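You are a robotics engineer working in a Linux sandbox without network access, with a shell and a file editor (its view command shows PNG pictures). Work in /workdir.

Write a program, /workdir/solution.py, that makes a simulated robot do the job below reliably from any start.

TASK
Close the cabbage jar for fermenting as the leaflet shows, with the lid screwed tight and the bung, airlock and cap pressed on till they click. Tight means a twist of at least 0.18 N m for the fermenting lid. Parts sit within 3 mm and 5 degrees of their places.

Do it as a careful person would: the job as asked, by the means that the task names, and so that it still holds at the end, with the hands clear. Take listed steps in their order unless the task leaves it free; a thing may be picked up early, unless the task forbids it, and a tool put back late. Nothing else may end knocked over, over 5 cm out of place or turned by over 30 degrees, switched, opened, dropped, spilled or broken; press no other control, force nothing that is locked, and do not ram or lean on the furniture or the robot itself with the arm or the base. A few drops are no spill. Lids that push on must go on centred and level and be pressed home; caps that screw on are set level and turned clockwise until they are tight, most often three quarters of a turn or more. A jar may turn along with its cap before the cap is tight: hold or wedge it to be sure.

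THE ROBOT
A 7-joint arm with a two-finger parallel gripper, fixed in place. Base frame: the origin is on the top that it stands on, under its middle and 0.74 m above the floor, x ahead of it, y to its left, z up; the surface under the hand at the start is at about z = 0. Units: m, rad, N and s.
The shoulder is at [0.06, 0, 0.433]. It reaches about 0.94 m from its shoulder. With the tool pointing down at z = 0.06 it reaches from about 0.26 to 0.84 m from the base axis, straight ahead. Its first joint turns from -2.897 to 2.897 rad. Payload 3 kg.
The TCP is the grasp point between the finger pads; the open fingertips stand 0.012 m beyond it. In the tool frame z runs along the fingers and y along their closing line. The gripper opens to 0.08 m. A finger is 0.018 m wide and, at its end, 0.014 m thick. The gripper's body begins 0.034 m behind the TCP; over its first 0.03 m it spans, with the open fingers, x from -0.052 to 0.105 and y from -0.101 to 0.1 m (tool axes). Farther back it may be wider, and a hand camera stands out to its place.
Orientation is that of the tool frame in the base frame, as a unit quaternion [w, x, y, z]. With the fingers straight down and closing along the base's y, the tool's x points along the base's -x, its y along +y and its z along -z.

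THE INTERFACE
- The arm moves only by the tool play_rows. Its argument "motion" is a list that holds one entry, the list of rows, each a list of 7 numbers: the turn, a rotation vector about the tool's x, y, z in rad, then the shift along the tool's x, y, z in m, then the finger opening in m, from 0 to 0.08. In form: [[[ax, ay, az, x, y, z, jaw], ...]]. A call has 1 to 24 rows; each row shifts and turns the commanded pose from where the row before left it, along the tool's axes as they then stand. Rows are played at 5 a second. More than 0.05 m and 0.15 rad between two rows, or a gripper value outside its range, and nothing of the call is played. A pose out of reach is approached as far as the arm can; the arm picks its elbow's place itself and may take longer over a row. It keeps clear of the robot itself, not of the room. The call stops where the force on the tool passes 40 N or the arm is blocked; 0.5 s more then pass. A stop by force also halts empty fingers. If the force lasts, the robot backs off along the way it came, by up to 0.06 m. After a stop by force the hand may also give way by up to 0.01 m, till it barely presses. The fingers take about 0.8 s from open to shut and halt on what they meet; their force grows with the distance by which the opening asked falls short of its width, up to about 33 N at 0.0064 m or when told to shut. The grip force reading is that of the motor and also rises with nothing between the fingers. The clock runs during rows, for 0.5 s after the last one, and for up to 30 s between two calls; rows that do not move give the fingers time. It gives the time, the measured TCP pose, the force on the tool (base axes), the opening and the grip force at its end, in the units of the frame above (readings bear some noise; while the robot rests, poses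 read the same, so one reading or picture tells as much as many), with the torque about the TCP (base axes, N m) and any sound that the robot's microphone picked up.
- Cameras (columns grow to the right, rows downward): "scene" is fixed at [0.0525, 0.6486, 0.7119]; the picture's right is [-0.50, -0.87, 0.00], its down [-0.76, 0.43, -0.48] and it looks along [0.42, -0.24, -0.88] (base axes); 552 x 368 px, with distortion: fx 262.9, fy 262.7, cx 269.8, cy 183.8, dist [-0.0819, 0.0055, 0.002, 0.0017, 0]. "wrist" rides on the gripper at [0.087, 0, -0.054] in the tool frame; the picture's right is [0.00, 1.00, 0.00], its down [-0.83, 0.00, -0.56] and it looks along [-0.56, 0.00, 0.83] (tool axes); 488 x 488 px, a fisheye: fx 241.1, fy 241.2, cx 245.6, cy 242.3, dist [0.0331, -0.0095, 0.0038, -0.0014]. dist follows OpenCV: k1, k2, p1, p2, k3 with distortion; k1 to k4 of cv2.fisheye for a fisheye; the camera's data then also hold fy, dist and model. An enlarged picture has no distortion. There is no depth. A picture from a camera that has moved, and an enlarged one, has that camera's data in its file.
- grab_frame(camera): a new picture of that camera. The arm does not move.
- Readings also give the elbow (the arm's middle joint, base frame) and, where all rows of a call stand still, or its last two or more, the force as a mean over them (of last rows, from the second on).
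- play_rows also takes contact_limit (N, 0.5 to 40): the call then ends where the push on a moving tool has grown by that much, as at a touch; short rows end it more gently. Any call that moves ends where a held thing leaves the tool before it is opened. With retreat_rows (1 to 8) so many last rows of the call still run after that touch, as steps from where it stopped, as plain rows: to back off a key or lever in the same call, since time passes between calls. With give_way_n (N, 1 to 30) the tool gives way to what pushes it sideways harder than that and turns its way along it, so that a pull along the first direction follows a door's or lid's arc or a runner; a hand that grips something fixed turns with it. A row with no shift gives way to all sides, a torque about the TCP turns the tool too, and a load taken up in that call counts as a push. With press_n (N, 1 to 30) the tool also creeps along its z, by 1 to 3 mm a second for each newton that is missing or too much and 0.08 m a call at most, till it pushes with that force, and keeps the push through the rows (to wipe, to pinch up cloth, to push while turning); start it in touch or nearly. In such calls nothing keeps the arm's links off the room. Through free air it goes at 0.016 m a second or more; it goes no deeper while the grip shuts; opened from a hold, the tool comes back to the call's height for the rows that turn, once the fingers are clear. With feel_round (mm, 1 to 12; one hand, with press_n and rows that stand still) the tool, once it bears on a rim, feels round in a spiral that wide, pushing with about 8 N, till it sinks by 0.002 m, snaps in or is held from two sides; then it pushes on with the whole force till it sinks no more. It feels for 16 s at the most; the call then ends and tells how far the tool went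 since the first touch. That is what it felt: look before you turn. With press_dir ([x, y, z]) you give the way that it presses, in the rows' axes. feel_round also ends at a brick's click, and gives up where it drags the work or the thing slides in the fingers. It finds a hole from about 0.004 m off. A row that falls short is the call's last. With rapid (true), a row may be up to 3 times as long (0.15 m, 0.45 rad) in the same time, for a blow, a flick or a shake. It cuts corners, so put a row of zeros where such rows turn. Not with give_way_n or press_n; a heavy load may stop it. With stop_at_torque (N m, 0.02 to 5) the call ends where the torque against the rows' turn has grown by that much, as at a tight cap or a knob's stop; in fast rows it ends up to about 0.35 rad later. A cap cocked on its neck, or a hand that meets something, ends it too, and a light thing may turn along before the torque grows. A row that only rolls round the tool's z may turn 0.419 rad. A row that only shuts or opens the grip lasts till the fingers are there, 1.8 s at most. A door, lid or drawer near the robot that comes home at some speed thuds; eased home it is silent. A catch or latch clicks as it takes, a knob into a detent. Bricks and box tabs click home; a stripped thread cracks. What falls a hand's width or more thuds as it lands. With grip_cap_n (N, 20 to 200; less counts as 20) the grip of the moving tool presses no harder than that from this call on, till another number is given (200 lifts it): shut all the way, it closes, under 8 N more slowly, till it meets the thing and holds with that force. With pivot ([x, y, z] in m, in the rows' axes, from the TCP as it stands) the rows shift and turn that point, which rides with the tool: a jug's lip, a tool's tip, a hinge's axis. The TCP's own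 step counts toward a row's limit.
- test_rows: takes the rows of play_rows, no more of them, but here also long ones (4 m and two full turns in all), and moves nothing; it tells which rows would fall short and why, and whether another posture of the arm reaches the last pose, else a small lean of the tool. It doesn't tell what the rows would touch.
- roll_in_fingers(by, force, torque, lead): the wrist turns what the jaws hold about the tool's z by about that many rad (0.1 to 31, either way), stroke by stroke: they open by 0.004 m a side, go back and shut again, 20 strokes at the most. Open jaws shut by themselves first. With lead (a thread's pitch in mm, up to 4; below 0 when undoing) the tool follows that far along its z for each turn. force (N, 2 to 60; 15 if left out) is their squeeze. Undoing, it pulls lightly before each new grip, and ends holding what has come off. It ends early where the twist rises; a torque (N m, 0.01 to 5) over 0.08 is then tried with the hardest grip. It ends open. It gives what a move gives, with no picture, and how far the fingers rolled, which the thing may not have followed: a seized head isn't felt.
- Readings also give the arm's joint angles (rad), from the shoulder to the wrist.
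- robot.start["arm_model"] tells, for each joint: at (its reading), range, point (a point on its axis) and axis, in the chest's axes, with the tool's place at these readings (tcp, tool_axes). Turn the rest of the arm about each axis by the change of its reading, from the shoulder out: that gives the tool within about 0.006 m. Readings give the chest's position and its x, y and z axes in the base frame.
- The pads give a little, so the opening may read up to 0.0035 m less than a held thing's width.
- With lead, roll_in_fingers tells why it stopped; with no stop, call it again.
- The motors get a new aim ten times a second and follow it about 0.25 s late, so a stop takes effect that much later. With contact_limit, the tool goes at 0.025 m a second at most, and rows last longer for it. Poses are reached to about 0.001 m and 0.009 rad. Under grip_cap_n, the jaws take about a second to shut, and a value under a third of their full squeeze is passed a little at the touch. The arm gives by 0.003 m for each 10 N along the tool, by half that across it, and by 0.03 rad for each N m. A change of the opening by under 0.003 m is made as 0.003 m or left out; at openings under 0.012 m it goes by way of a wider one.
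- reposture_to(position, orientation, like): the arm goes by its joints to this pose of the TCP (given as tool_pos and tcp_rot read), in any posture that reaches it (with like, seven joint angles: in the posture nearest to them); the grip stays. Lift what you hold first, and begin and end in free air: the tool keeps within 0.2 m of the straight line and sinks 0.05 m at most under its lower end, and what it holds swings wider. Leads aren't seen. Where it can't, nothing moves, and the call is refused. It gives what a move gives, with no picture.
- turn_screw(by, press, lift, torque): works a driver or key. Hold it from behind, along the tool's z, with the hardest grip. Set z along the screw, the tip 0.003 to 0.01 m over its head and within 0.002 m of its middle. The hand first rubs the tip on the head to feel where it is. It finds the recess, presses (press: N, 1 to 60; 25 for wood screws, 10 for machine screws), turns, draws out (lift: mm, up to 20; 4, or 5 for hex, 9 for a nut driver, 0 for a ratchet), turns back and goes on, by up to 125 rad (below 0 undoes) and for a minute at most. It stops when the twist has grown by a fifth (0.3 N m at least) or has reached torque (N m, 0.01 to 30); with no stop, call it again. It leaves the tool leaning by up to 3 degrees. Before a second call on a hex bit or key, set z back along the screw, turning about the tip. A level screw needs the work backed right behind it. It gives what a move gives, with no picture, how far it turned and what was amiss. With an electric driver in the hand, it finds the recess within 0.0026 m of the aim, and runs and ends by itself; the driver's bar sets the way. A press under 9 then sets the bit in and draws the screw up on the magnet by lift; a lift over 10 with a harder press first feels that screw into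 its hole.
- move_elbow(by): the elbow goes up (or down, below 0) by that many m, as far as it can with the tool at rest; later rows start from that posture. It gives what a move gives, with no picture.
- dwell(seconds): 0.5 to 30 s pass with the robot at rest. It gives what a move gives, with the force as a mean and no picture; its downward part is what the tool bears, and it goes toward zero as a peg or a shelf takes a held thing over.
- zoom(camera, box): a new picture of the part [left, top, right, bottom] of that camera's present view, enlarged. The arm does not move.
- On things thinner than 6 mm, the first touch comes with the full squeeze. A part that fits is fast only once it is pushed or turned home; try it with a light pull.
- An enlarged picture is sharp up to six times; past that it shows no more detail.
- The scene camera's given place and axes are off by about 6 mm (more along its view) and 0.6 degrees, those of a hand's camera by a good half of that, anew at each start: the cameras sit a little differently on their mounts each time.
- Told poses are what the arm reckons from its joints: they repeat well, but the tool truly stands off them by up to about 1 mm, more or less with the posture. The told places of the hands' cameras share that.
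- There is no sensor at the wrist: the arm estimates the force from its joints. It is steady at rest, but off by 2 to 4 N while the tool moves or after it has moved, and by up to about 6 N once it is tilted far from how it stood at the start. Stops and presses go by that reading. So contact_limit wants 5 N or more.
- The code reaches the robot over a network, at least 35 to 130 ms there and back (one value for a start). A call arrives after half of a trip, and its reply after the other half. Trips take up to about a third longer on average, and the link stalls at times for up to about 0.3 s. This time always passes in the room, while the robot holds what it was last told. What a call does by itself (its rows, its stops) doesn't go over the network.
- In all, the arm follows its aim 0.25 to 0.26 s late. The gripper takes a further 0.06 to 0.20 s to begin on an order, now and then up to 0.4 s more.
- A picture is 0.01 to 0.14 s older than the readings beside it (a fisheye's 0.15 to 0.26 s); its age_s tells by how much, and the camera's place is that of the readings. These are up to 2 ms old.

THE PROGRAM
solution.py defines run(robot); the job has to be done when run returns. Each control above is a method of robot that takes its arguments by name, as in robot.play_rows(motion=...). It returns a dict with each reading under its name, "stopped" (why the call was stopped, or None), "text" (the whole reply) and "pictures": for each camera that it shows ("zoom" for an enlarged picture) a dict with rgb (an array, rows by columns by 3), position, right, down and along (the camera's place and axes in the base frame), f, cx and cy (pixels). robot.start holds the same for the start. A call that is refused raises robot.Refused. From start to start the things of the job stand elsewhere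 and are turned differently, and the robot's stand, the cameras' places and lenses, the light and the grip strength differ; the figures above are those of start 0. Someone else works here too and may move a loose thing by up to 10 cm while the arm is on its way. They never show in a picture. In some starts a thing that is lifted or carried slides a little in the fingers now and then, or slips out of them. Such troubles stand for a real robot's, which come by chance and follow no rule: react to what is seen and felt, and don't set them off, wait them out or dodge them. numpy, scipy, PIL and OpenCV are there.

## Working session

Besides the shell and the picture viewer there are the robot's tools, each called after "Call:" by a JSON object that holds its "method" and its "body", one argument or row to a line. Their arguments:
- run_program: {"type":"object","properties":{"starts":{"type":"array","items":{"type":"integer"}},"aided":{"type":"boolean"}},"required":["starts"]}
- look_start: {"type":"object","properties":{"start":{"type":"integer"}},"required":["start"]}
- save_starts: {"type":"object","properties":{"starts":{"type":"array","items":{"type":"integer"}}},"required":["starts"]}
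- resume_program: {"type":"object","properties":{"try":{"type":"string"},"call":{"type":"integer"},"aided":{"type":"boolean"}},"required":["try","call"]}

Start 0 reads:
time: 0.0
tool_pos: [0.3823, 0.3907, 0.3962]
tcp_rot: [0.0, 0.001, 1.0, 0.0]
wrist_force: [0.0, 0.0, 0.0]
torque: [0.0, 0.0, 0.0]
opening: 0.08
grasp_force: 0.0
joint angles: [0.836, -0.082, 0.044, 2.26, 0.003, 0.963, 0.88]
elbow: [0.095, 0.0439, 0.7549]
chest position: [0.0001, 0.0001, 0.433]
chest axes: [[1.0, -0.0004, 0.0], [0.0004, 1.0, 0.0], [0.0, 0.0, 1.0]]
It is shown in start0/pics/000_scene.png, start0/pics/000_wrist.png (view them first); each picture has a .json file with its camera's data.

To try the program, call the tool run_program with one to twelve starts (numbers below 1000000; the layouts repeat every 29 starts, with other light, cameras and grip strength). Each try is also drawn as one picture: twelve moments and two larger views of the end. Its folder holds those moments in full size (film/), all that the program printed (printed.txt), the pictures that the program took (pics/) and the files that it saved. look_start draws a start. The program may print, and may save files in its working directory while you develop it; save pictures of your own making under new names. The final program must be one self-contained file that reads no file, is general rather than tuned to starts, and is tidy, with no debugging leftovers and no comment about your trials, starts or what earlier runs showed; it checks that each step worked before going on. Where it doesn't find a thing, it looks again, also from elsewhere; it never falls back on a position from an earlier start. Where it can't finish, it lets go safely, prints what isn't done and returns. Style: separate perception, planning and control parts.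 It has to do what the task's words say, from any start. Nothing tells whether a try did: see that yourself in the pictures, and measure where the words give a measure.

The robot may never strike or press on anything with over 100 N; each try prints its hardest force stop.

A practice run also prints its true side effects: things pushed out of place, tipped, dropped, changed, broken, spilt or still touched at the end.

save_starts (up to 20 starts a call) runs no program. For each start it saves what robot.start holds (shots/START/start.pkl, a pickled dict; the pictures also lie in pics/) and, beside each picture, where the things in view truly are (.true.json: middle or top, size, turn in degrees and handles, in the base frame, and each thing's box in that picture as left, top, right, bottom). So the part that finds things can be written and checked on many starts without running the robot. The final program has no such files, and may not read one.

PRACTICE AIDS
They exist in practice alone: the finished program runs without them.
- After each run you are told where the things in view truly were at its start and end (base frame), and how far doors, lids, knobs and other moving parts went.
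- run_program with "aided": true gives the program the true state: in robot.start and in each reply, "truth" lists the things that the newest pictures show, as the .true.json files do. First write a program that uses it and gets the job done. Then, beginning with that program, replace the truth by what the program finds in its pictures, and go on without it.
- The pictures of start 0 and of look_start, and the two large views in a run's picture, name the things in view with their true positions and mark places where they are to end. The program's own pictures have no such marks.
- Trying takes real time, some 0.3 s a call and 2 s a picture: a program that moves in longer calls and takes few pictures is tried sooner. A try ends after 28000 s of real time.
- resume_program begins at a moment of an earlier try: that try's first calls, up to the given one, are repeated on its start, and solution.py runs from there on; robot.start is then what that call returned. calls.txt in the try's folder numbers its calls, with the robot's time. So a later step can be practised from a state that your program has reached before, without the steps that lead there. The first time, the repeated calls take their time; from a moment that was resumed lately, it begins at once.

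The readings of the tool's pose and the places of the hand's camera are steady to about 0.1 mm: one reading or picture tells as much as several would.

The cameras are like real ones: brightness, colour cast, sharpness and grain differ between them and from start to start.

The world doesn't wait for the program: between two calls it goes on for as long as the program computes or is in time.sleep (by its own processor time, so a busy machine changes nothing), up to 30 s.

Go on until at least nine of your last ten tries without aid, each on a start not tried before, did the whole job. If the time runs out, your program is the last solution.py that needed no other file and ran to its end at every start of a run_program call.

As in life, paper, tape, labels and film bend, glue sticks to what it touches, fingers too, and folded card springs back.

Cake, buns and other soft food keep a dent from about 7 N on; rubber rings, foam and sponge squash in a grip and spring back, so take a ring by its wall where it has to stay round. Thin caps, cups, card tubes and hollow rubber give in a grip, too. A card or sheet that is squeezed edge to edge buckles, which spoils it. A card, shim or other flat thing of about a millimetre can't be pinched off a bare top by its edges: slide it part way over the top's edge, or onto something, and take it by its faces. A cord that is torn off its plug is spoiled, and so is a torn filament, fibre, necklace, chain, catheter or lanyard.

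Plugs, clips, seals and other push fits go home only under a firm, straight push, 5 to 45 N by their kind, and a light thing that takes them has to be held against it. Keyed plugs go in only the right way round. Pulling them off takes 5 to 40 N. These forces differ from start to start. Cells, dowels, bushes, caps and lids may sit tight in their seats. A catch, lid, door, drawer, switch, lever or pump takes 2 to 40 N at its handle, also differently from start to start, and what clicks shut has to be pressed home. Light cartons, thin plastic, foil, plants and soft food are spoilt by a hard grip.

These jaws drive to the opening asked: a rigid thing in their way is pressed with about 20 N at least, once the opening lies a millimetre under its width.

```bash
cd /workdir; ls -laR . | head -50; cat start0/pics/*.json; nproc; free -g; python3 -c "import numpy, scipy, cv2, PIL; print(numpy.__version__, scipy.__version__, cv2.__version__, PIL.__version__)"; python3 --version
```

```text
.:
total 16
drwxr-xr-x  4 agent agent 4096 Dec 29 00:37 .
drwxr-xr-x 22 root  root  4096 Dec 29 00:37 ..
drwxr-xr-x  2 agent agent 4096 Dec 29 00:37 pics
drwxr-xr-x  3 agent agent 4096 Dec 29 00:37 start0

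./pics:
total 8
drwxr-xr-x 2 agent agent 4096 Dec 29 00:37 .
drwxr-xr-x 4 agent agent 4096 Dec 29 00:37 ..

./start0:
total 12
drwxr-xr-x 3 agent agent 4096 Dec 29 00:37 .
drwxr-xr-x 4 agent agent 4096 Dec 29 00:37 ..
drwxr-xr-x 2 agent agent 4096 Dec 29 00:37 pics

./start0/pics:
total 732
drwxr-xr-x 2 agent agent   4096 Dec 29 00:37 .
drwxr-xr-x 3 agent agent   4096 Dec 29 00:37 ..
-rw-r--r-- 1 agent agent    276 Jan  1  1970 000_scene.json
-rw-r--r-- 1 agent agent 358259 Jan  1  1970 000_scene.png
-rw-r--r-- 1 agent agent    272 Jan  1  1970 000_wrist.json
-rw-r--r-- 1 agent agent 372289 Jan  1  1970 000_wrist.png
{"position": [0.0525, 0.6486, 0.7119], "right": [-0.4958, -0.8684, 0.0], "down": [-0.7615, 0.4348, -0.4807], "along": [0.4174, -0.2384, -0.8769], "f": 262.9, "cx": 269.8, "cy": 183.8, "fy": 262.7, "dist": [-0.0819, 0.0055, 0.002, 0.0017, 0], "model": "radial", "age_s": 0.063}{"position": [0.2962, 0.391, 0.4499], "right": [0.002, 1.0, -0.0015], "down": [0.8267, -0.0008, 0.5628], "along": [0.5627, -0.0024, -0.8267], "f": 241.1, "cx": 245.6, "cy": 242.3, "fy": 241.2, "dist": [0.0331, -0.0095, 0.0038, -0.0014], "model": "fisheye", "age_s": 0.193}2
               total        used        free      shared  buff/cache   available
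Mem:               3           0           3           0           0           3
Swap:              0           0           0
2.3.5 1.16.1 4.12.0 12.3.0
Python 3.13.15
```

View /workdir/start0/pics/000_scene.png

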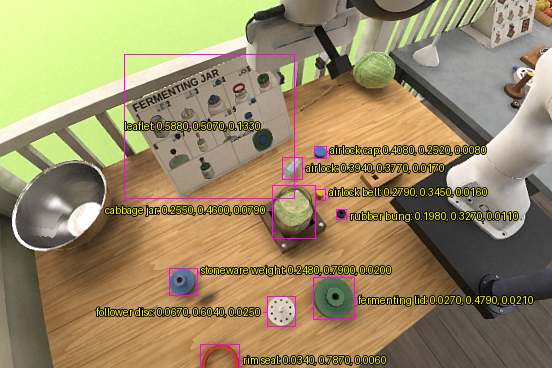

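View /workdir/start0/pics/000_wrist.png

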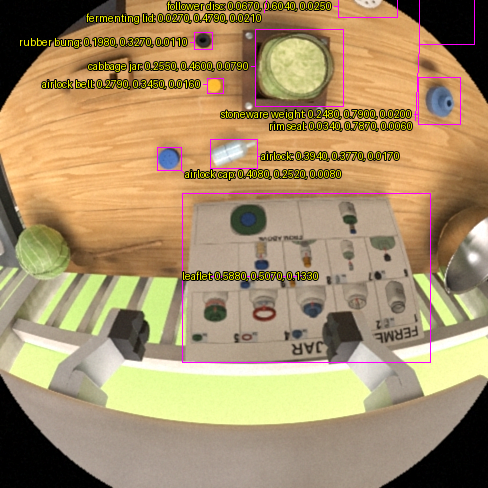

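Call:
{"method": "save_starts", "body": {
  "starts": [0,1,2,3,4,5,6,7,8,9,10,11,12,13,14]
}}

```text
shots/0: start.pkl, pics/000_scene.true.json, pics/000_wrist.true.json
shots/1: start.pkl, pics/000_scene.true.json, pics/000_wrist.true.json
shots/2: start.pkl, pics/000_scene.true.json, pics/000_wrist.true.json
shots/3: start.pkl, pics/000_scene.true.json, pics/000_wrist.true.json
shots/4: start.pkl, pics/000_scene.true.json, pics/000_wrist.true.json
shots/5: start.pkl, pics/000_scene.true.json, pics/000_wrist.true.json
shots/6: start.pkl, pics/000_scene.true.json, pics/000_wrist.true.json
shots/7: start.pkl, pics/000_scene.true.json, pics/000_wrist.true.json
shots/8: start.pkl, pics/000_scene.true.json, pics/000_wrist.true.json
shots/9: start.pkl, pics/000_scene.true.json, pics/000_wrist.true.json
shots/10: start.pkl, pics/000_scene.true.json, pics/000_wrist.true.json
shots/11: start.pkl, pics/000_scene.true.json, pics/000_wrist.true.json
shots/12: start.pkl, pics/000_scene.true.json, pics/000_wrist.true.json
shots/13: start.pkl, pics/000_scene.true.json, pics/000_wrist.true.json
shots/14: start.pkl, pics/000_scene.true.json, pics/000_wrist.true.json
```

```bash
cd /workdir; cat > solution.py <<'EOF'
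import numpy as np, pickle
from PIL import Image
def run(robot):
    s=robot.start
    print({k:(v if k!='pictures' else list(v)) for k,v in s.items()})
    for i,b in enumerate([[120,50,300,200],[120,80,210,170],[200,50,300,130],[160,120,300,200],[250,130,360,250],[250,260,370,340],[160,250,260,368]]):
        r=robot.zoom(camera='scene',box=b)
        print(r['text'])
        print({k:(v if k!='rgb' else v.shape) for k,v in r['pictures']['zoom'].items()})
    for i,b in enumerate([[180,190,435,365],[150,20,300,180]]):
        r=robot.zoom(camera='wrist',box=b)
        print(r['text'])
        print({k:(v if k!='rgb' else v.shape) for k,v in r['pictures']['zoom'].items()})
EOF
```

```text
(no output)
```

Call:
{"method": "run_program", "body": {
  "starts": [0],
  "aided": true
}}

```text
start 0: the program ran to its end; ended at 1 s after 9 calls; force stops 0; side effects: none; picture: runs/002_start0/film.png
truly, at the start (base frame, m): follower disc middle [0.067, 0.604, 0.025], turned 113.0 degrees; stoneware weight middle [0.248, 0.79, 0.02], turned -61.0 degrees; rim seal middle [0.034, 0.787, 0.006], turned 141.0 degrees; airlock bell middle [0.279, 0.345, 0.016], turned 39.0 degrees; fermenting lid middle [0.027, 0.479, 0.021], turned 175.0 degrees; rubber bung middle [0.198, 0.327, 0.011], turned 63.0 degrees; airlock middle [0.394, 0.377, 0.017], turned 112.0 degrees; airlock cap middle [0.408, 0.252, 0.008], turned -145.0 degrees; cabbage jar middle [0.255, 0.46, 0.079], turned -90.0 degrees; leaflet middle [0.588, 0.507, 0.133], turned -86.0 degrees
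truly, at the end (base frame, m): follower disc middle [0.067, 0.604, 0.025], turned 113.0 degrees; stoneware weight middle [0.248, 0.79, 0.02], turned -61.0 degrees; rim seal middle [0.034, 0.787, 0.006], turned 141.0 degrees; airlock bell middle [0.279, 0.345, 0.016], turned 39.0 degrees; fermenting lid middle [0.027, 0.479, 0.021], turned 175.0 degrees; rubber bung middle [0.198, 0.327, 0.011], turned 63.0 degrees; airlock middle [0.394, 0.377, 0.017], turned 112.0 degrees; airlock cap middle [0.408, 0.252, 0.008], turned -145.0 degrees; cabbage jar middle [0.255, 0.46, 0.079], turned -90.0 degrees; leaflet middle [0.588, 0.507, 0.133], turned -86.0 degrees
cx': 426.3, 'cy': 333.5, 'age_s': 0.046, 'rgb': (372, 552, 3)}
3.91 times; it has an f, cx and cy of its own
{'position': array([0.0525, 0.6486, 0.7119]), 'right': array([-0.4958, -0.8684,  0.    ]), 'down': array([-0.7615,  0.4348, -0.4807]), 'along': array([ 0.4174, -0.2384, -0.8769]), 'f': 1027.9, 'cx': 700.7, 'cy': 426.7, 'age_s': 0.05, 'rgb': (372, 552, 3)}
4.42 times; it has an f, cx and cy of its own
{'position': array([0.0525, 0.6486, 0.7119]), 'right': array([-0.4958, -0.8684,  0.    ]), 'down': array([-0.7615,  0.4348, -0.4807]), 'along': array([ 0.4174, -0.2384, -0.8769]), 'f': 1161.9, 'cx': 367.4, 'cy': 611.4, 'age_s': 0.043, 'rgb': (372, 552, 3)}
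3.87 times; it has an f, cx and cy of its own
{'position': array([0.0525, 0.6486, 0.7119]), 'right': array([-0.4958, -0.8684,  0.    ]), 'down': array([-0.7615,  0.4348, -0.4807]), 'along': array([ 0.4174, -0.2384, -0.8769]), 'f': 1016.4, 'cx': 434.4, 'cy': 280.8, 'age_s': 0.037, 'rgb': (372, 552, 3)}
3.06 times; it has an f, cx and cy of its own
{'position': array([0.0525, 0.6486, 0.7119]), 'right': array([-0.4958, -0.8684,  0.    ]), 'down': array([-0.7615,  0.4348, -0.4807]), 'along': array([ 0.4174, -0.2384, -0.8769]), 'f': 804.9, 'cx': 166.6, 'cy': 167.1, 'age_s': 0.04, 'rgb': (372, 552, 3)}
4.35 times; it has an f, cx and cy of its own
{'position': array([0.0525, 0.6486, 0.7119]), 'right': array([-0.4958, -0.8684,  0.    ]), 'down': array([-0.7615,  0.4348, -0.4807]), 'along': array([ 0.4174, -0.2384, -0.8769]), 'f': 1143.3, 'cx': 94.7, 'cy': -333.5, 'age_s': 0.044, 'rgb': (372, 552, 3)}
2.90 times; it has an f, cx and cy of its own
{'position': array([0.0525, 0.6486, 0.7119]), 'right': array([-0.4958, -0.8684,  0.    ]), 'down': array([-0.7615,  0.4348, -0.4807]), 'along': array([ 0.4174, -0.2384, -0.8769]), 'f': 761.3, 'cx': 459.3, 'cy': -192.7, 'age_s': 0.047, 'rgb': (372, 552, 3)}
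1.45 times; it has an f, cx and cy of its own
{'position': array([0.2961, 0.3911, 0.45  ]), 'right': array([ 0.0017,  1.    , -0.0013]), 'down': array([ 8.266e-01, -7.000e-04,  5.629e-01]), 'along': array([ 0.5629, -0.0021, -0.8266]), 'f': 349.9, 'cx': 105.9, 'cy': 168.1, 'age_s': 0.203, 'rgb': (488, 488, 3)}
1.84 times; it has an f, cx and cy of its own
{'position': array([0.2961, 0.3911, 0.45  ]), 'right': array([ 0.0017,  1.    , -0.0013]), 'down': array([ 8.266e-01, -6.000e-04,  5.629e-01]), 'along': array([ 0.5629, -0.0021, -0.8266]), 'f': 443.0, 'cx': 303.7, 'cy': 604.9, 'age_s': 0.197, 'rgb': (488, 488, 3)}
```

```bash
cd /workdir; ls -R runs | head -60; head -c 6000 runs/002_start0/printed.txt; echo; cat shots/0/pics/000_scene.true.json
```

```text
runs:
002_start0

runs/002_start0:
calls.txt
film
film.png
pics
printed.txt
solution.py

runs/002_start0/film:
00_0s.png
01_0s.png
02_0s.png
03_0s.png
04_0s.png
05_0s.png
06_1s.png
07_1s.png
08_1s.png
09_1s.png
10_1s.png
11_1s.png

runs/002_start0/pics:
000_scene.json
000_scene.png
000_wrist.json
000_wrist.png
001_zoom.json
001_zoom.png
002_zoom.json
002_zoom.png
003_zoom.json
003_zoom.png
004_zoom.json
004_zoom.png
005_zoom.json
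005_zoom.png
006_zoom.json
006_zoom.png
007_zoom.json
007_zoom.png
008_zoom.json
008_zoom.png
009_zoom.json
009_zoom.png
{'stopped': None, 'text': 'time: 0.0\ntool_pos: [0.3823, 0.3907, 0.3962]\ntcp_rot: [0.0, 0.001, 1.0, 0.0]\nwrist_force: [0.0, 0.0, 0.0]\ntorque: [0.0, 0.0, 0.0]\nopening: 0.08\ngrasp_force: 0.0\njoint angles: [0.836, -0.082, 0.044, 2.26, 0.003, 0.963, 0.88]\nelbow: [0.095, 0.0439, 0.7549]\nchest position: [0.0001, 0.0001, 0.433]\nchest axes: [[1.0, -0.0004, 0.0], [0.0004, 1.0, 0.0], [0.0, 0.0, 1.0]]', 'time': 0.0, 'tool_pos': [0.3823, 0.3907, 0.3962], 'tcp_rot': [0.0, 0.001, 1.0, 0.0], 'wrist_force': [0.0, 0.0, 0.0], 'torque': [0.0, 0.0, 0.0], 'opening': 0.08, 'grasp_force': 0.0, 'joint angles': [0.836, -0.082, 0.044, 2.26, 0.003, 0.963, 0.88], 'elbow': [0.095, 0.0439, 0.7549], 'chest position': [0.0001, 0.0001, 0.433], 'chest axes': [[1.0, -0.0004, 0.0], [0.0004, 1.0, 0.0], [0.0, 0.0, 1.0]], 'truth': [{'name': 'follower disc', 'centre': [0.067, 0.604, 0.025], 'size': [0.068, 0.068, 0.049], 'yaw': 113.0, 'tilt': 0, 'foot_top_z': [0.0, 0.049]}, {'name': 'stoneware weight', 'centre': [0.248, 0.79, 0.02], 'size': [0.064, 0.064, 0.04], 'yaw': -61.0, 'tilt': 0, 'foot_top_z': [0.0, 0.04]}, {'name': 'rim seal', 'centre': [0.034, 0.787, 0.006], 'size': [0.086, 0.086, 0.011], 'yaw': 141.0, 'tilt': 0, 'foot_top_z': [0.0, 0.011]}, {'name': 'airlock bell', 'centre': [0.279, 0.345, 0.016], 'size': [0.023, 0.023, 0.031], 'yaw': 39.0, 'tilt': 0, 'foot_top_z': [0.0, 0.031]}, {'name': 'fermenting lid', 'centre': [0.027, 0.479, 0.021], 'size': [0.095, 0.095, 0.042], 'yaw': 175.0, 'tilt': 0, 'foot_top_z': [0.0, 0.042]}, {'name': 'rubber bung', 'centre': [0.198, 0.327, 0.011], 'size': [0.025, 0.025, 0.021], 'yaw': 63.0, 'tilt': 0, 'foot_top_z': [0.0, 0.021]}, {'name': 'airlock',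 'centre': [0.394, 0.377, 0.017], 'size': [0.034, 0.034, 0.079], 'yaw': 112.0, 'tilt': 90, 'foot_top_z': [0.0, 0.034]}, {'name': 'airlock cap', 'centre': [0.408, 0.252, 0.008], 'size': [0.04, 0.04, 0.015], 'yaw': -145.0, 'tilt': 0, 'foot_top_z': [0.0, 0.015]}, {'name': 'cabbage jar', 'centre': [0.255, 0.46, 0.079], 'size': [0.094, 0.094, 0.138], 'yaw': -90.0, 'tilt': 0, 'foot_top_z': [0.01, 0.148]}, {'name': 'leaflet', 'centre': [0.588, 0.507, 0.133], 'size': [0.42, 0.193, 0.265], 'yaw': -86.0, 'tilt': 0, 'foot_top_z': [0.0, 0.265]}], 'pictures': ['scene', 'wrist'], 'arm_model': {'at': [0.83654, -0.08186, 0.04416, 2.26055, 0.00349, 0.96325, 0.88], 'range': [[-2.86234, 2.86234], [-1.72788, 1.72788], [-2.86234, 2.86234], [0.10472, 3.03687], [-2.86234, 2.86234], [-0.57596, 3.12414], [-3.64774, 2.07694]], 'point': [[0.06, 0.0, 0.0], [0.06, 0.0, 0.0], [0.0427, -0.0192, 0.315], [0.095, 0.0442, 0.3217], [0.3261, 0.3233, 0.1701], [0.3261, 0.3233, 0.1701], [0.3823, 0.391, 0.063]], 'axis': [[0.0, 0.0, 1.0], [-0.7423, 0.67, 0.0], [-0.0548, -0.0607, 0.9967], [-0.7712, 0.6366, -0.0036], [0.5241, 0.6316, -0.5712], [-0.7699, 0.6382, -0.0007], [0.0003, -0.0008, -1.0]], 'slides': [False, False, False, False, False, False, False], 'tcp': [0.3823, 0.3909, -0.037], 'tool_axes': [[-1.0, 0.0013, -0.0003], [0.0013, 1.0, -0.0008], [0.0003, -0.0008, -1.0]]}}
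2.35 times; it has an f, cx and cy of its own
{'position': array([0.0525, 0.6486, 0.7119]), 'right': array([-0.4958, -0.8684,  0.    ]), 'down': array([-0.7615,  0.4348, -0.4807]), 'along': array([ 0.4174, -0.2384, -0.8769]), 'f': 616.8, 'cx': 426.3, 'cy': 333.5, 'age_s': 0.046, 'rgb': (372, 552, 3)}
3.91 times; it has an f, cx and cy of its own
{'position': array([0.0525, 0.6486, 0.7119]), 'right': array([-0.4958, -0.8684,  0.    ]), 'down': array([-0.7615,  0.4348, -0.4807]), 'along': array([ 0.4174, -0.2384, -0.8769]), 'f': 1027.9, 'cx': 700.7, 'cy': 426.7, 'age_s': 0.05, 'rgb': (372, 552, 3)}
4.42 times; it has an f, cx and cy of its own
{'position': array([0.0525, 0.6486, 0.7119]), 'right': array([-0.4958, -0.8684,  0.    ]), 'down': array([-0.7615,  0.4348, -0.4807]), 'along': array([ 0.4174, -0.2384, -0.8769]), 'f': 1161.9, 'cx': 367.4, 'cy': 611.4, 'age_s': 0.043, 'rgb': (372, 552, 3)}
3.87 times; it has an f, cx and cy of its own
{'position': array([0.0525, 0.6486, 0.7119]), 'right': array([-0.4958, -0.8684,  0.    ]), 'down': array([-0.7615,  0.4348, -0.4807]), 'along': array([ 0.4174, -0.2384, -0.8769]), 'f': 1016.4, 'cx': 434.4, 'cy': 280.8, 'age_s': 0.037, 'rgb': (372, 552, 3)}
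3.06 times; it has an f, cx and cy of its own
{'position': array([0.0525, 0.6486, 0.7119]), 'right': array([-0.4958, -0.8684,  0.    ]), 'down': array([-0.7615,  0.4348, -0.4807]), 'along': array([ 0.4174, -0.2384, -0.8769]), 'f': 804.9, 'cx': 166.6, 'cy': 167.1, 'age_s': 0.04, 'rgb': (372, 552, 3)}
4.35 times; it has an f, cx and cy of its own
{'position': array([0.0525, 0.6486, 0.7119]), 'right': array([-0.4958, -0.8684,  0.    ]), 'down': array([-0.7615,  0.4348, -0.4807]), 'along': array([ 0.4174, -0.2384, -0.8769]), 'f': 1143.3, 'cx': 94.7, 'cy': -333.5, 'age_s': 0.044, 'rgb': (372, 552, 3)}
2.90 times; it has an f, cx and cy of its own
{'position': array([0.0525, 0.6486, 0.7119]), 'right': array([-0.4958, -0.8684,  0.    ]), 'down': array([-0.7615,  0.4348, -0.4807]), 'along': array([ 0.4174, -0.2384, -0.8769]), 'f': 761.3, 'cx': 459.3, 'cy': -192.7, 'age_s': 0.047, 'rgb': (372, 552, 3)}
1.45 times; it has an f, cx and cy of its own
{'position': array([0.2961, 0.3911, 0.45  ]), 'right': array([ 0.0017,  1.    , -0.0013]), 'down': array([ 8.266e-01, -7.000e-04,  5.629e-01]), 'along': array([ 0.5629, -0.0021, -0.8266]), 'f': 349.9, 'cx': 105.9, 'cy': 168.1, 'age_s': 0.203, 'rgb': (488, 488, 3)}
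1.84 times; it has an f, cx and cy of its own
{'position': array([0.2961, 0.3911, 0.45  ]), 'right': array([ 0.0017,  1.    , -0.0013]), 'down': array([ 8.266e-01, -6.000e-04,  5.629e-01]), 'along': array([ 0.5629, -0.0021, -0.8266]), 'f': 443.0, 'cx': 303.7, 'cy': 604.9, 'age_s': 0.197, 'rgb': (488, 488, 3)}

{"time_s": 0.0, "things": [{"name": "follower disc", "centre": [0.067, 0.604, 0.025], "size": [0.068, 0.068, 0.049], "yaw": 113.0, "tilt": 0, "foot_top_z": [0.0, 0.049], "box": [267, 296, 295, 326]}, {"name": "stoneware weight", "centre": [0.248, 0.79, 0.02], "size": [0.064, 0.064, 0.04], "yaw": -61.0, "tilt": 0, "foot_top_z": [0.0, 0.04], "box": [169, 268, 197, 295]}, {"name": "rim seal", "centre": [0.034, 0.787, 0.006], "size": [0.086, 0.086, 0.011], "yaw": 141.0, "tilt": 0, "foot_top_z": [0.0, 0.011], "box": [200, 344, 239, 388]}, {"name": "airlock bell", "centre": [0.279, 0.345, 0.016], "size": [0.023, 0.023, 0.031], "yaw": 39.0, "tilt": 0, "foot_top_z": [0.0, 0.031], "box": [315, 189, 325, 200]}, {"name": "fermenting lid", "centre": [0.027, 0.479, 0.021], "size": [0.095, 0.095, 0.042], "yaw": 175.0, "tilt": 0, "foot_top_z": [0.0, 0.042], "box": [313, 277, 354, 319]}, {"name": "rubber bung", "centre": [0.198, 0.327, 0.011], "size": [0.025, 0.025, 0.021], "yaw": 63.0, "tilt": 0, "foot_top_z": [0.0, 0.021], "box": [336, 209, 346, 219]}, {"name": "airlock", "centre": [0.394, 0.377, 0.017], "size": [0.034, 0.034, 0.079], "yaw": 112.0, "tilt": 90, "foot_top_z": [0.0, 0.034], "box": [282, 157, 302, 179]}, {"name": "airlock cap", "centre": [0.408, 0.252, 0.008], "size": [0.04, 0.04, 0.015], "yaw": -145.0, "tilt": 0, "foot_top_z": [0.0, 0.015], "box": [314, 146, 326, 158]}, {"name": "cabbage jar", "centre": [0.255, 0.46, 0.079], "size": [0.094, 0.094, 0.138], "yaw": -90.0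, "tilt": 0, "foot_top_z": [0.01, 0.148], "box": [272, 185, 315, 238]}, {"name": "leaflet", "centre": [0.588, 0.507, 0.133], "size": [0.42, 0.193, 0.265], "yaw": -86.0, "tilt": 0, "foot_top_z": [0.0, 0.265], "box": [124, 54, 294, 198]}]}
```

View /workdir/runs/002_start0/pics/001_zoom.png

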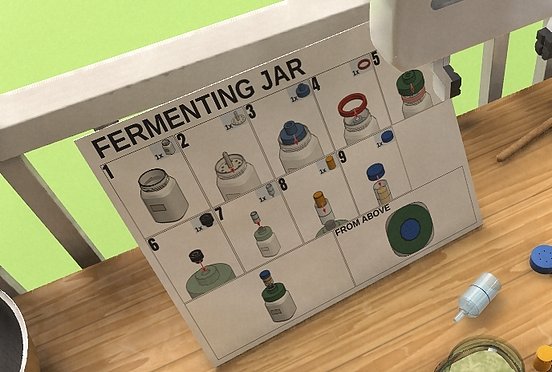

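View /workdir/runs/002_start0/pics/005_zoom.png

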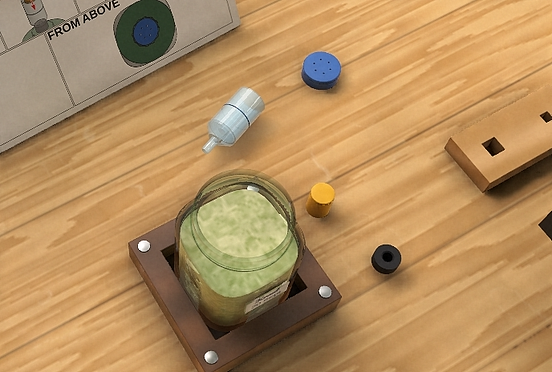

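View /workdir/runs/002_start0/film.png

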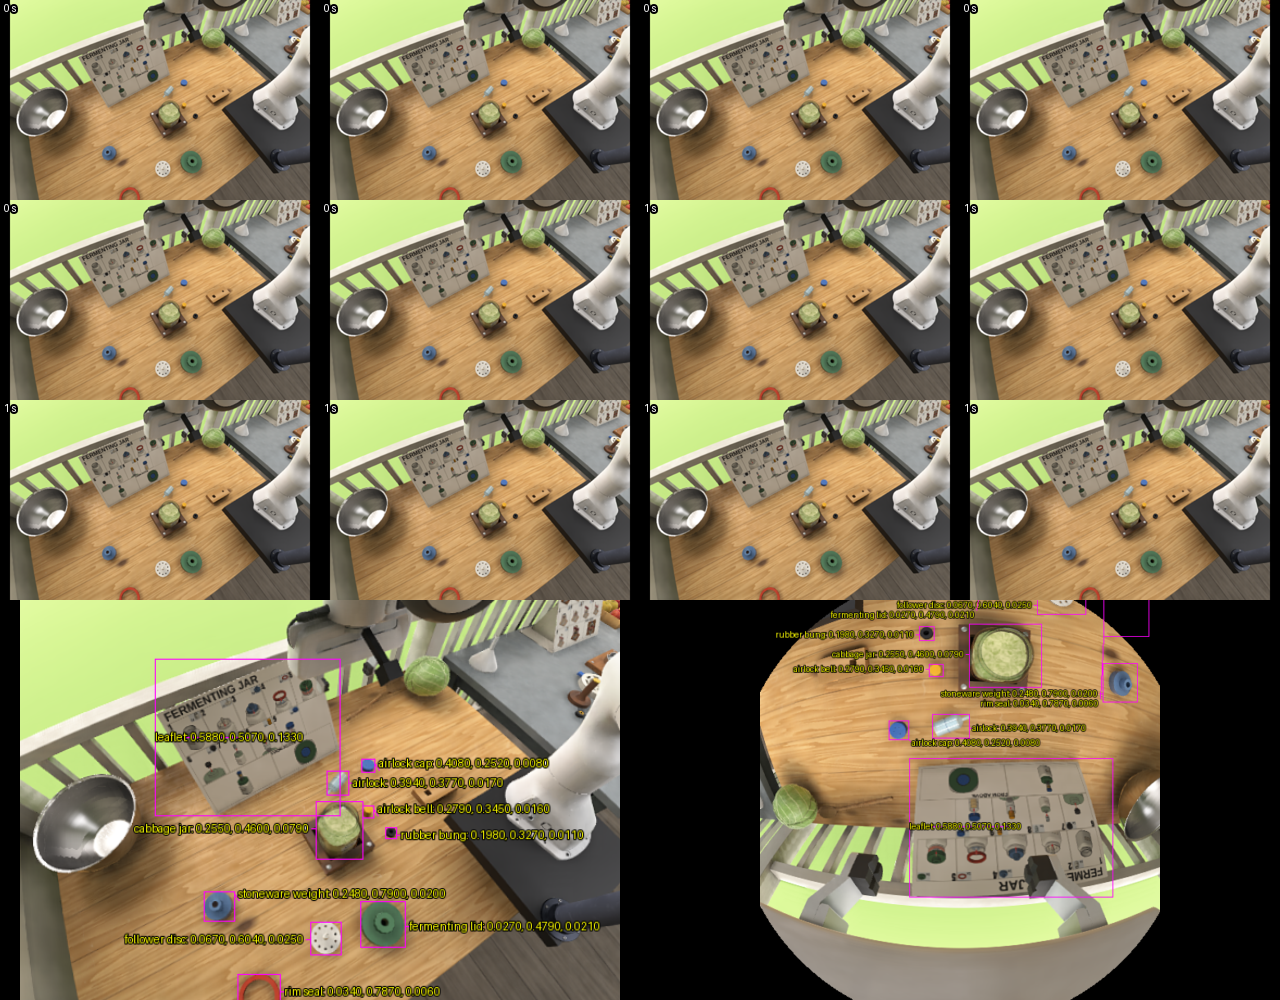

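```bash
cd /workdir; mkdir -p tmp; cat > tools.py <<'EOF'
import sys, numpy as np
from PIL import Image
def montage(paths, out, cols=2, scale=1.0):
    ims=[Image.open(p).convert('RGB') if isinstance(p,str) else Image.fromarray(p) for p in paths]
    ims=[i.resize((int(i.width*scale),int(i.height*scale)),Image.LANCZOS) for i in ims]
    w=max(i.width for i in ims); h=max(i.height for i in ims)
    rows=(len(ims)+cols-1)//cols
    M=Image.new('RGB',(w*cols,h*rows))
    for k,i in enumerate(ims): M.paste(i,((k%cols)*w,(k//cols)*h))
    M.save(out)
if __name__=='__main__':
    montage(sys.argv[4:],sys.argv[1],int(sys.argv[2]),float(sys.argv[3]))
EOF
python3 tools.py tmp/m1.png 2 1.4 runs/002_start0/pics/00{2,3,6,7}_zoom.png
python3 tools.py tmp/m2.png 3 1 shots/{1,2,3,4,5,6,7,8,9,10,11,12}/pics/000_scene.png
python3 - <<'EOF'
import pickle,json,numpy as np
for s in range(15):
    d=pickle.load(open(f'/workdir/shots/{s}/start.pkl','rb'))
    print(s,d['tool_pos'],d['tcp_rot'],d['joint angles'],d['chest position'], np.round(d['pictures']['scene']['position'],3), d['pictures']['scene']['rgb'].shape, d['pictures']['scene']['f'],d['pictures']['wrist']['f'],d['pictures']['wrist']['rgb'].shape)
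    T={}
    for c in ('scene','wrist'):
        for t in json.load(open(f'/workdir/shots/{s}/pics/000_{c}.true.json'))['things']: T[t['name']]=t
    for n,t in T.items(): print('    ',n,t['centre'],t['size'],t['yaw'],t['tilt'],t['foot_top_z'])
    if s>5: break
EOF
```

```text
0 [0.3823, 0.3907, 0.3962] [0.0, 0.001, 1.0, 0.0] [0.836, -0.082, 0.044, 2.26, 0.003, 0.963, 0.88] [0.0001, 0.0001, 0.433] [0.052 0.649 0.712] (368, 552, 3) 262.9 241.1 (488, 488, 3)
     follower disc [0.067, 0.604, 0.025] [0.068, 0.068, 0.049] 113.0 0 [0.0, 0.049]
     stoneware weight [0.248, 0.79, 0.02] [0.064, 0.064, 0.04] -61.0 0 [0.0, 0.04]
     rim seal [0.034, 0.787, 0.006] [0.086, 0.086, 0.011] 141.0 0 [0.0, 0.011]
     airlock bell [0.279, 0.345, 0.016] [0.023, 0.023, 0.031] 39.0 0 [0.0, 0.031]
     fermenting lid [0.027, 0.479, 0.021] [0.095, 0.095, 0.042] 175.0 0 [0.0, 0.042]
     rubber bung [0.198, 0.327, 0.011] [0.025, 0.025, 0.021] 63.0 0 [0.0, 0.021]
     airlock [0.394, 0.377, 0.017] [0.034, 0.034, 0.079] 112.0 90 [0.0, 0.034]
     airlock cap [0.408, 0.252, 0.008] [0.04, 0.04, 0.015] -145.0 0 [0.0, 0.015]
     cabbage jar [0.255, 0.46, 0.079] [0.094, 0.094, 0.138] -90.0 0 [0.01, 0.148]
     leaflet [0.588, 0.507, 0.133] [0.42, 0.193, 0.265] -86.0 0 [0.0, 0.265]
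1 [0.4494, 0.3339, 0.3368] [0.0, 0.0, 1.0, 0.0] [0.709, 0.019, 0.0, 2.307, 0.0, 0.813, 0.709] [-0.0001, 0.0002, 0.4331] [0.054 0.649 0.553] (368, 552, 3) 278.9 241.1 (488, 488, 3)
     follower disc [0.574, 0.28, 0.025] [0.068, 0.068, 0.049] 26.0 0 [0.0, 0.049]
     stoneware weight [0.655, 0.339, 0.02] [0.064, 0.064, 0.04] -40.0 0 [0.0, 0.04]
     rim seal [0.563, 0.649, 0.006] [0.086, 0.086, 0.011] 128.0 0 [0.0, 0.011]
     airlock bell [0.184, 0.086, 0.016] [0.023, 0.023, 0.031] -177.0 0 [0.0, 0.031]
     fermenting lid [0.281, 0.399, 0.021] [0.095, 0.095, 0.042] -9.0 0 [0.0, 0.042]
     rubber bung [0.323, 0.112, 0.011] [0.025, 0.025, 0.021] -111.0 0 [0.0, 0.021]
     airlock [0.37, 0.134, 0.017] [0.034, 0.034, 0.079] -107.0 90 [-0.003, 0.037]
     airlock cap [0.38, 0.015, 0.008] [0.04, 0.04, 0.015] 13.0 0 [0.0, 0.015]
     cabbage jar [0.435, 0.216, 0.079] [0.094, 0.094, 0.138] -135.0 0 [0.01, 0.148]
     leaflet [0.708, 0.081, 0.133] [0.42, 0.193, 0.265] -145.0 0 [0.0, 0.265]
2 [0.4813, -0.0589, 0.3551] [0.0, -0.001, 1.0, -0.001] [-0.113, -0.262, -0.024, 2.571, -0.01, 0.833, -0.133] [-0.0, -0.0, 0.433] [ 0.223 -0.647  0.713] (368, 552, 3) 318.4 241.1 (488, 488, 3)
     follower disc [0.267, 0.198, 0.025] [0.068, 0.068, 0.049] 116.0 0 [0.0, 0.049]
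     stoneware weight [0.461, 0.13, 0.02] [0.064, 0.064, 0.04] 91.0 0 [0.0, 0.04]
     rim seal [0.508, 0.396, 0.006] [0.086, 0.086, 0.011] 141.0 0 [0.0, 0.011]
     airlock bell [0.236, 0.061, 0.016] [0.023, 0.023, 0.031] 141.0 0 [0.0, 0.031]
     fermenting lid [0.684, 0.139, 0.021] [0.095, 0.095, 0.042] 58.0 0 [0.0, 0.042]
     rubber bung [0.404, -0.094, 0.011] [0.025, 0.025, 0.021] -161.0 0 [0.0, 0.021]
     airlock [0.449, -0.117, 0.017] [0.034, 0.034, 0.079] 62.0 90 [0.0, 0.034]
     airlock cap [0.239, -0.223, 0.008] [0.04, 0.04, 0.015] -160.0 0 [0.0, 0.015]
     cabbage jar [0.364, 0.004, 0.079] [0.094, 0.094, 0.138] -135.0 0 [0.01, 0.148]
     leaflet [0.65, -0.168, 0.133] [0.42, 0.193, 0.265] -130.0 0 [0.0, 0.265]
3 [0.4399, 0.158, 0.3928] [-0.001, 0.0, 1.0, 0.0] [0.363, -0.367, 0.031, 2.56, 0.014, 0.948, 0.384] [-0.0001, -0.0, 0.4329] [0.224 0.647 0.554] (368, 552, 3) 266.4 241.1 (488, 488, 3)
     follower disc [0.516, 0.321, 0.025] [0.068, 0.068, 0.049] -12.0 0 [0.0, 0.049]
     stoneware weight [0.636, 0.538, 0.02] [0.064, 0.064, 0.04] -75.0 0 [0.0, 0.04]
     rim seal [0.747, 0.467, 0.006] [0.086, 0.086, 0.011] 130.0 0 [0.0, 0.011]
     airlock bell [0.179, 0.021, 0.016] [0.023, 0.023, 0.031] 24.0 0 [0.0, 0.031]
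     fermenting lid [0.68, 0.297, 0.021] [0.095, 0.095, 0.042] -121.0 0 [0.0, 0.042]
     rubber bung [0.423, 0.209, 0.011] [0.025, 0.025, 0.021] 56.0 0 [0.0, 0.021]
     airlock [0.409, -0.021, 0.017] [0.034, 0.034, 0.079] -139.0 90 [0.0, 0.034]
     airlock cap [0.308, -0.189, 0.008] [0.04, 0.04, 0.015] -15.0 0 [0.0, 0.015]
     cabbage jar [0.506, 0.145, 0.079] [0.094, 0.094, 0.138] -135.0 0 [0.01, 0.148]
4 [0.0609, 0.3998, 0.3245] [0.0, 0.001, 1.0, 0.0] [1.075, -0.318, 0.515, 2.677, 0.225, 0.756, 1.403] [0.0, -0.0001, 0.433] [0.398 0.499 0.552] (368, 552, 3) 237.6 241.1 (488, 488, 3)
     follower disc [0.312, 0.397, 0.025] [0.068, 0.068, 0.049] -127.0 0 [0.0, 0.049]
     stoneware weight [0.206, 0.416, 0.02] [0.064, 0.064, 0.04] -167.0 0 [0.0, 0.04]
     rim seal [0.292, 0.666, 0.006] [0.086, 0.086, 0.011] 39.0 0 [0.0, 0.011]
     airlock bell [0.32, 0.06, 0.016] [0.023, 0.023, 0.031] 1.0 0 [0.0, 0.031]
     fermenting lid [0.33, 0.526, 0.021] [0.095, 0.095, 0.042] 24.0 0 [0.0, 0.042]
     rubber bung [0.103, 0.226, 0.011] [0.025, 0.025, 0.021] -61.0 0 [0.0, 0.021]
     airlock [0.248, 0.08, 0.017] [0.034, 0.034, 0.079] -173.0 90 [0.0, 0.034]
     airlock cap [0.404, -0.149, 0.008] [0.04, 0.04, 0.015] -80.0 0 [0.0, 0.015]
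     cabbage jar [0.255, 0.26, 0.079] [0.094, 0.094, 0.138] -90.0 0 [0.01, 0.148]
5 [0.0797, -0.4581, 0.3874] [0.0, 0.0, 1.0, -0.001] [-1.522, -0.213, -0.007, 2.428, -0.002, 0.925, -1.527] [-0.0, -0.0, 0.433] [ 0.4   -0.648  0.552] (368, 552, 3) 237.6 241.1 (488, 488, 3)
     follower disc [0.343, -0.446, 0.025] [0.068, 0.068, 0.049] -132.0 0 [0.0, 0.049]
     stoneware weight [0.106, -0.566, 0.02] [0.064, 0.064, 0.04] -176.0 0 [0.0, 0.04]
     rim seal [0.476, -0.417, 0.006] [0.086, 0.086, 0.011] -83.0 0 [0.0, 0.011]
     airlock bell [0.183, -0.282, 0.016] [0.023, 0.023, 0.031] -131.0 0 [0.0, 0.031]
     fermenting lid [0.434, -0.733, 0.021] [0.095, 0.095, 0.042] 150.0 0 [0.0, 0.042]
     rubber bung [-0.205, -0.16, 0.011] [0.025, 0.025, 0.021] -125.0 0 [0.0, 0.021]
     airlock [0.03, -0.218, 0.017] [0.034, 0.034, 0.079] -21.0 90 [0.0, 0.034]
     airlock cap [0.119, -0.271, 0.008] [0.04, 0.04, 0.015] -117.0 0 [0.0, 0.015]
     cabbage jar [0.11, -0.4, 0.079] [0.094, 0.094, 0.138] 135.0 0 [0.01, 0.148]
     leaflet [-0.071, -0.684, 0.133] [0.42, 0.193, 0.265] 131.0 0 [0.0, 0.265]
6 [0.4548, -0.1708, 0.3481] [0.001, 0.0, 1.0, 0.0] [0.175, -0.281, -0.586, 2.562, -0.209, 0.826, -0.251] [-0.0, 0.0, 0.433] [ 0.053 -0.497  0.553] (368, 552, 3) 274.8 241.1 (488, 488, 3)
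     follower disc [0.277, 0.093, 0.025] [0.068, 0.068, 0.049] -166.0 0 [0.0, 0.049]
     stoneware weight [0.724, 0.429, 0.02] [0.064, 0.064, 0.04] 8.0 0 [0.0, 0.04]
     rim seal [0.338, 0.264, 0.006] [0.086, 0.086, 0.011] -27.0 0 [0.0, 0.011]
     airlock bell [0.384, -0.088, 0.016] [0.023, 0.023, 0.031] 14.0 0 [0.0, 0.031]
     fermenting lid [0.686, 0.155, 0.021] [0.095, 0.095, 0.042] 141.0 0 [0.0, 0.042]
     rubber bung [0.336, -0.136, 0.011] [0.025, 0.025, 0.021] -130.0 0 [0.0, 0.021]
     airlock [0.431, -0.149, 0.017] [0.034, 0.034, 0.079] 141.0 90 [0.0, 0.034]
     airlock cap [0.083, -0.338, 0.008] [0.04, 0.04, 0.015] -56.0 0 [0.0, 0.015]
     leaflet [0.618, -0.206, 0.133] [0.42, 0.193, 0.265] -135.0 0 [0.0, 0.265]
     cabbage jar [0.4, 0.039, 0.079] [0.094, 0.094, 0.138] -135.0 0 [0.01, 0.148]
```

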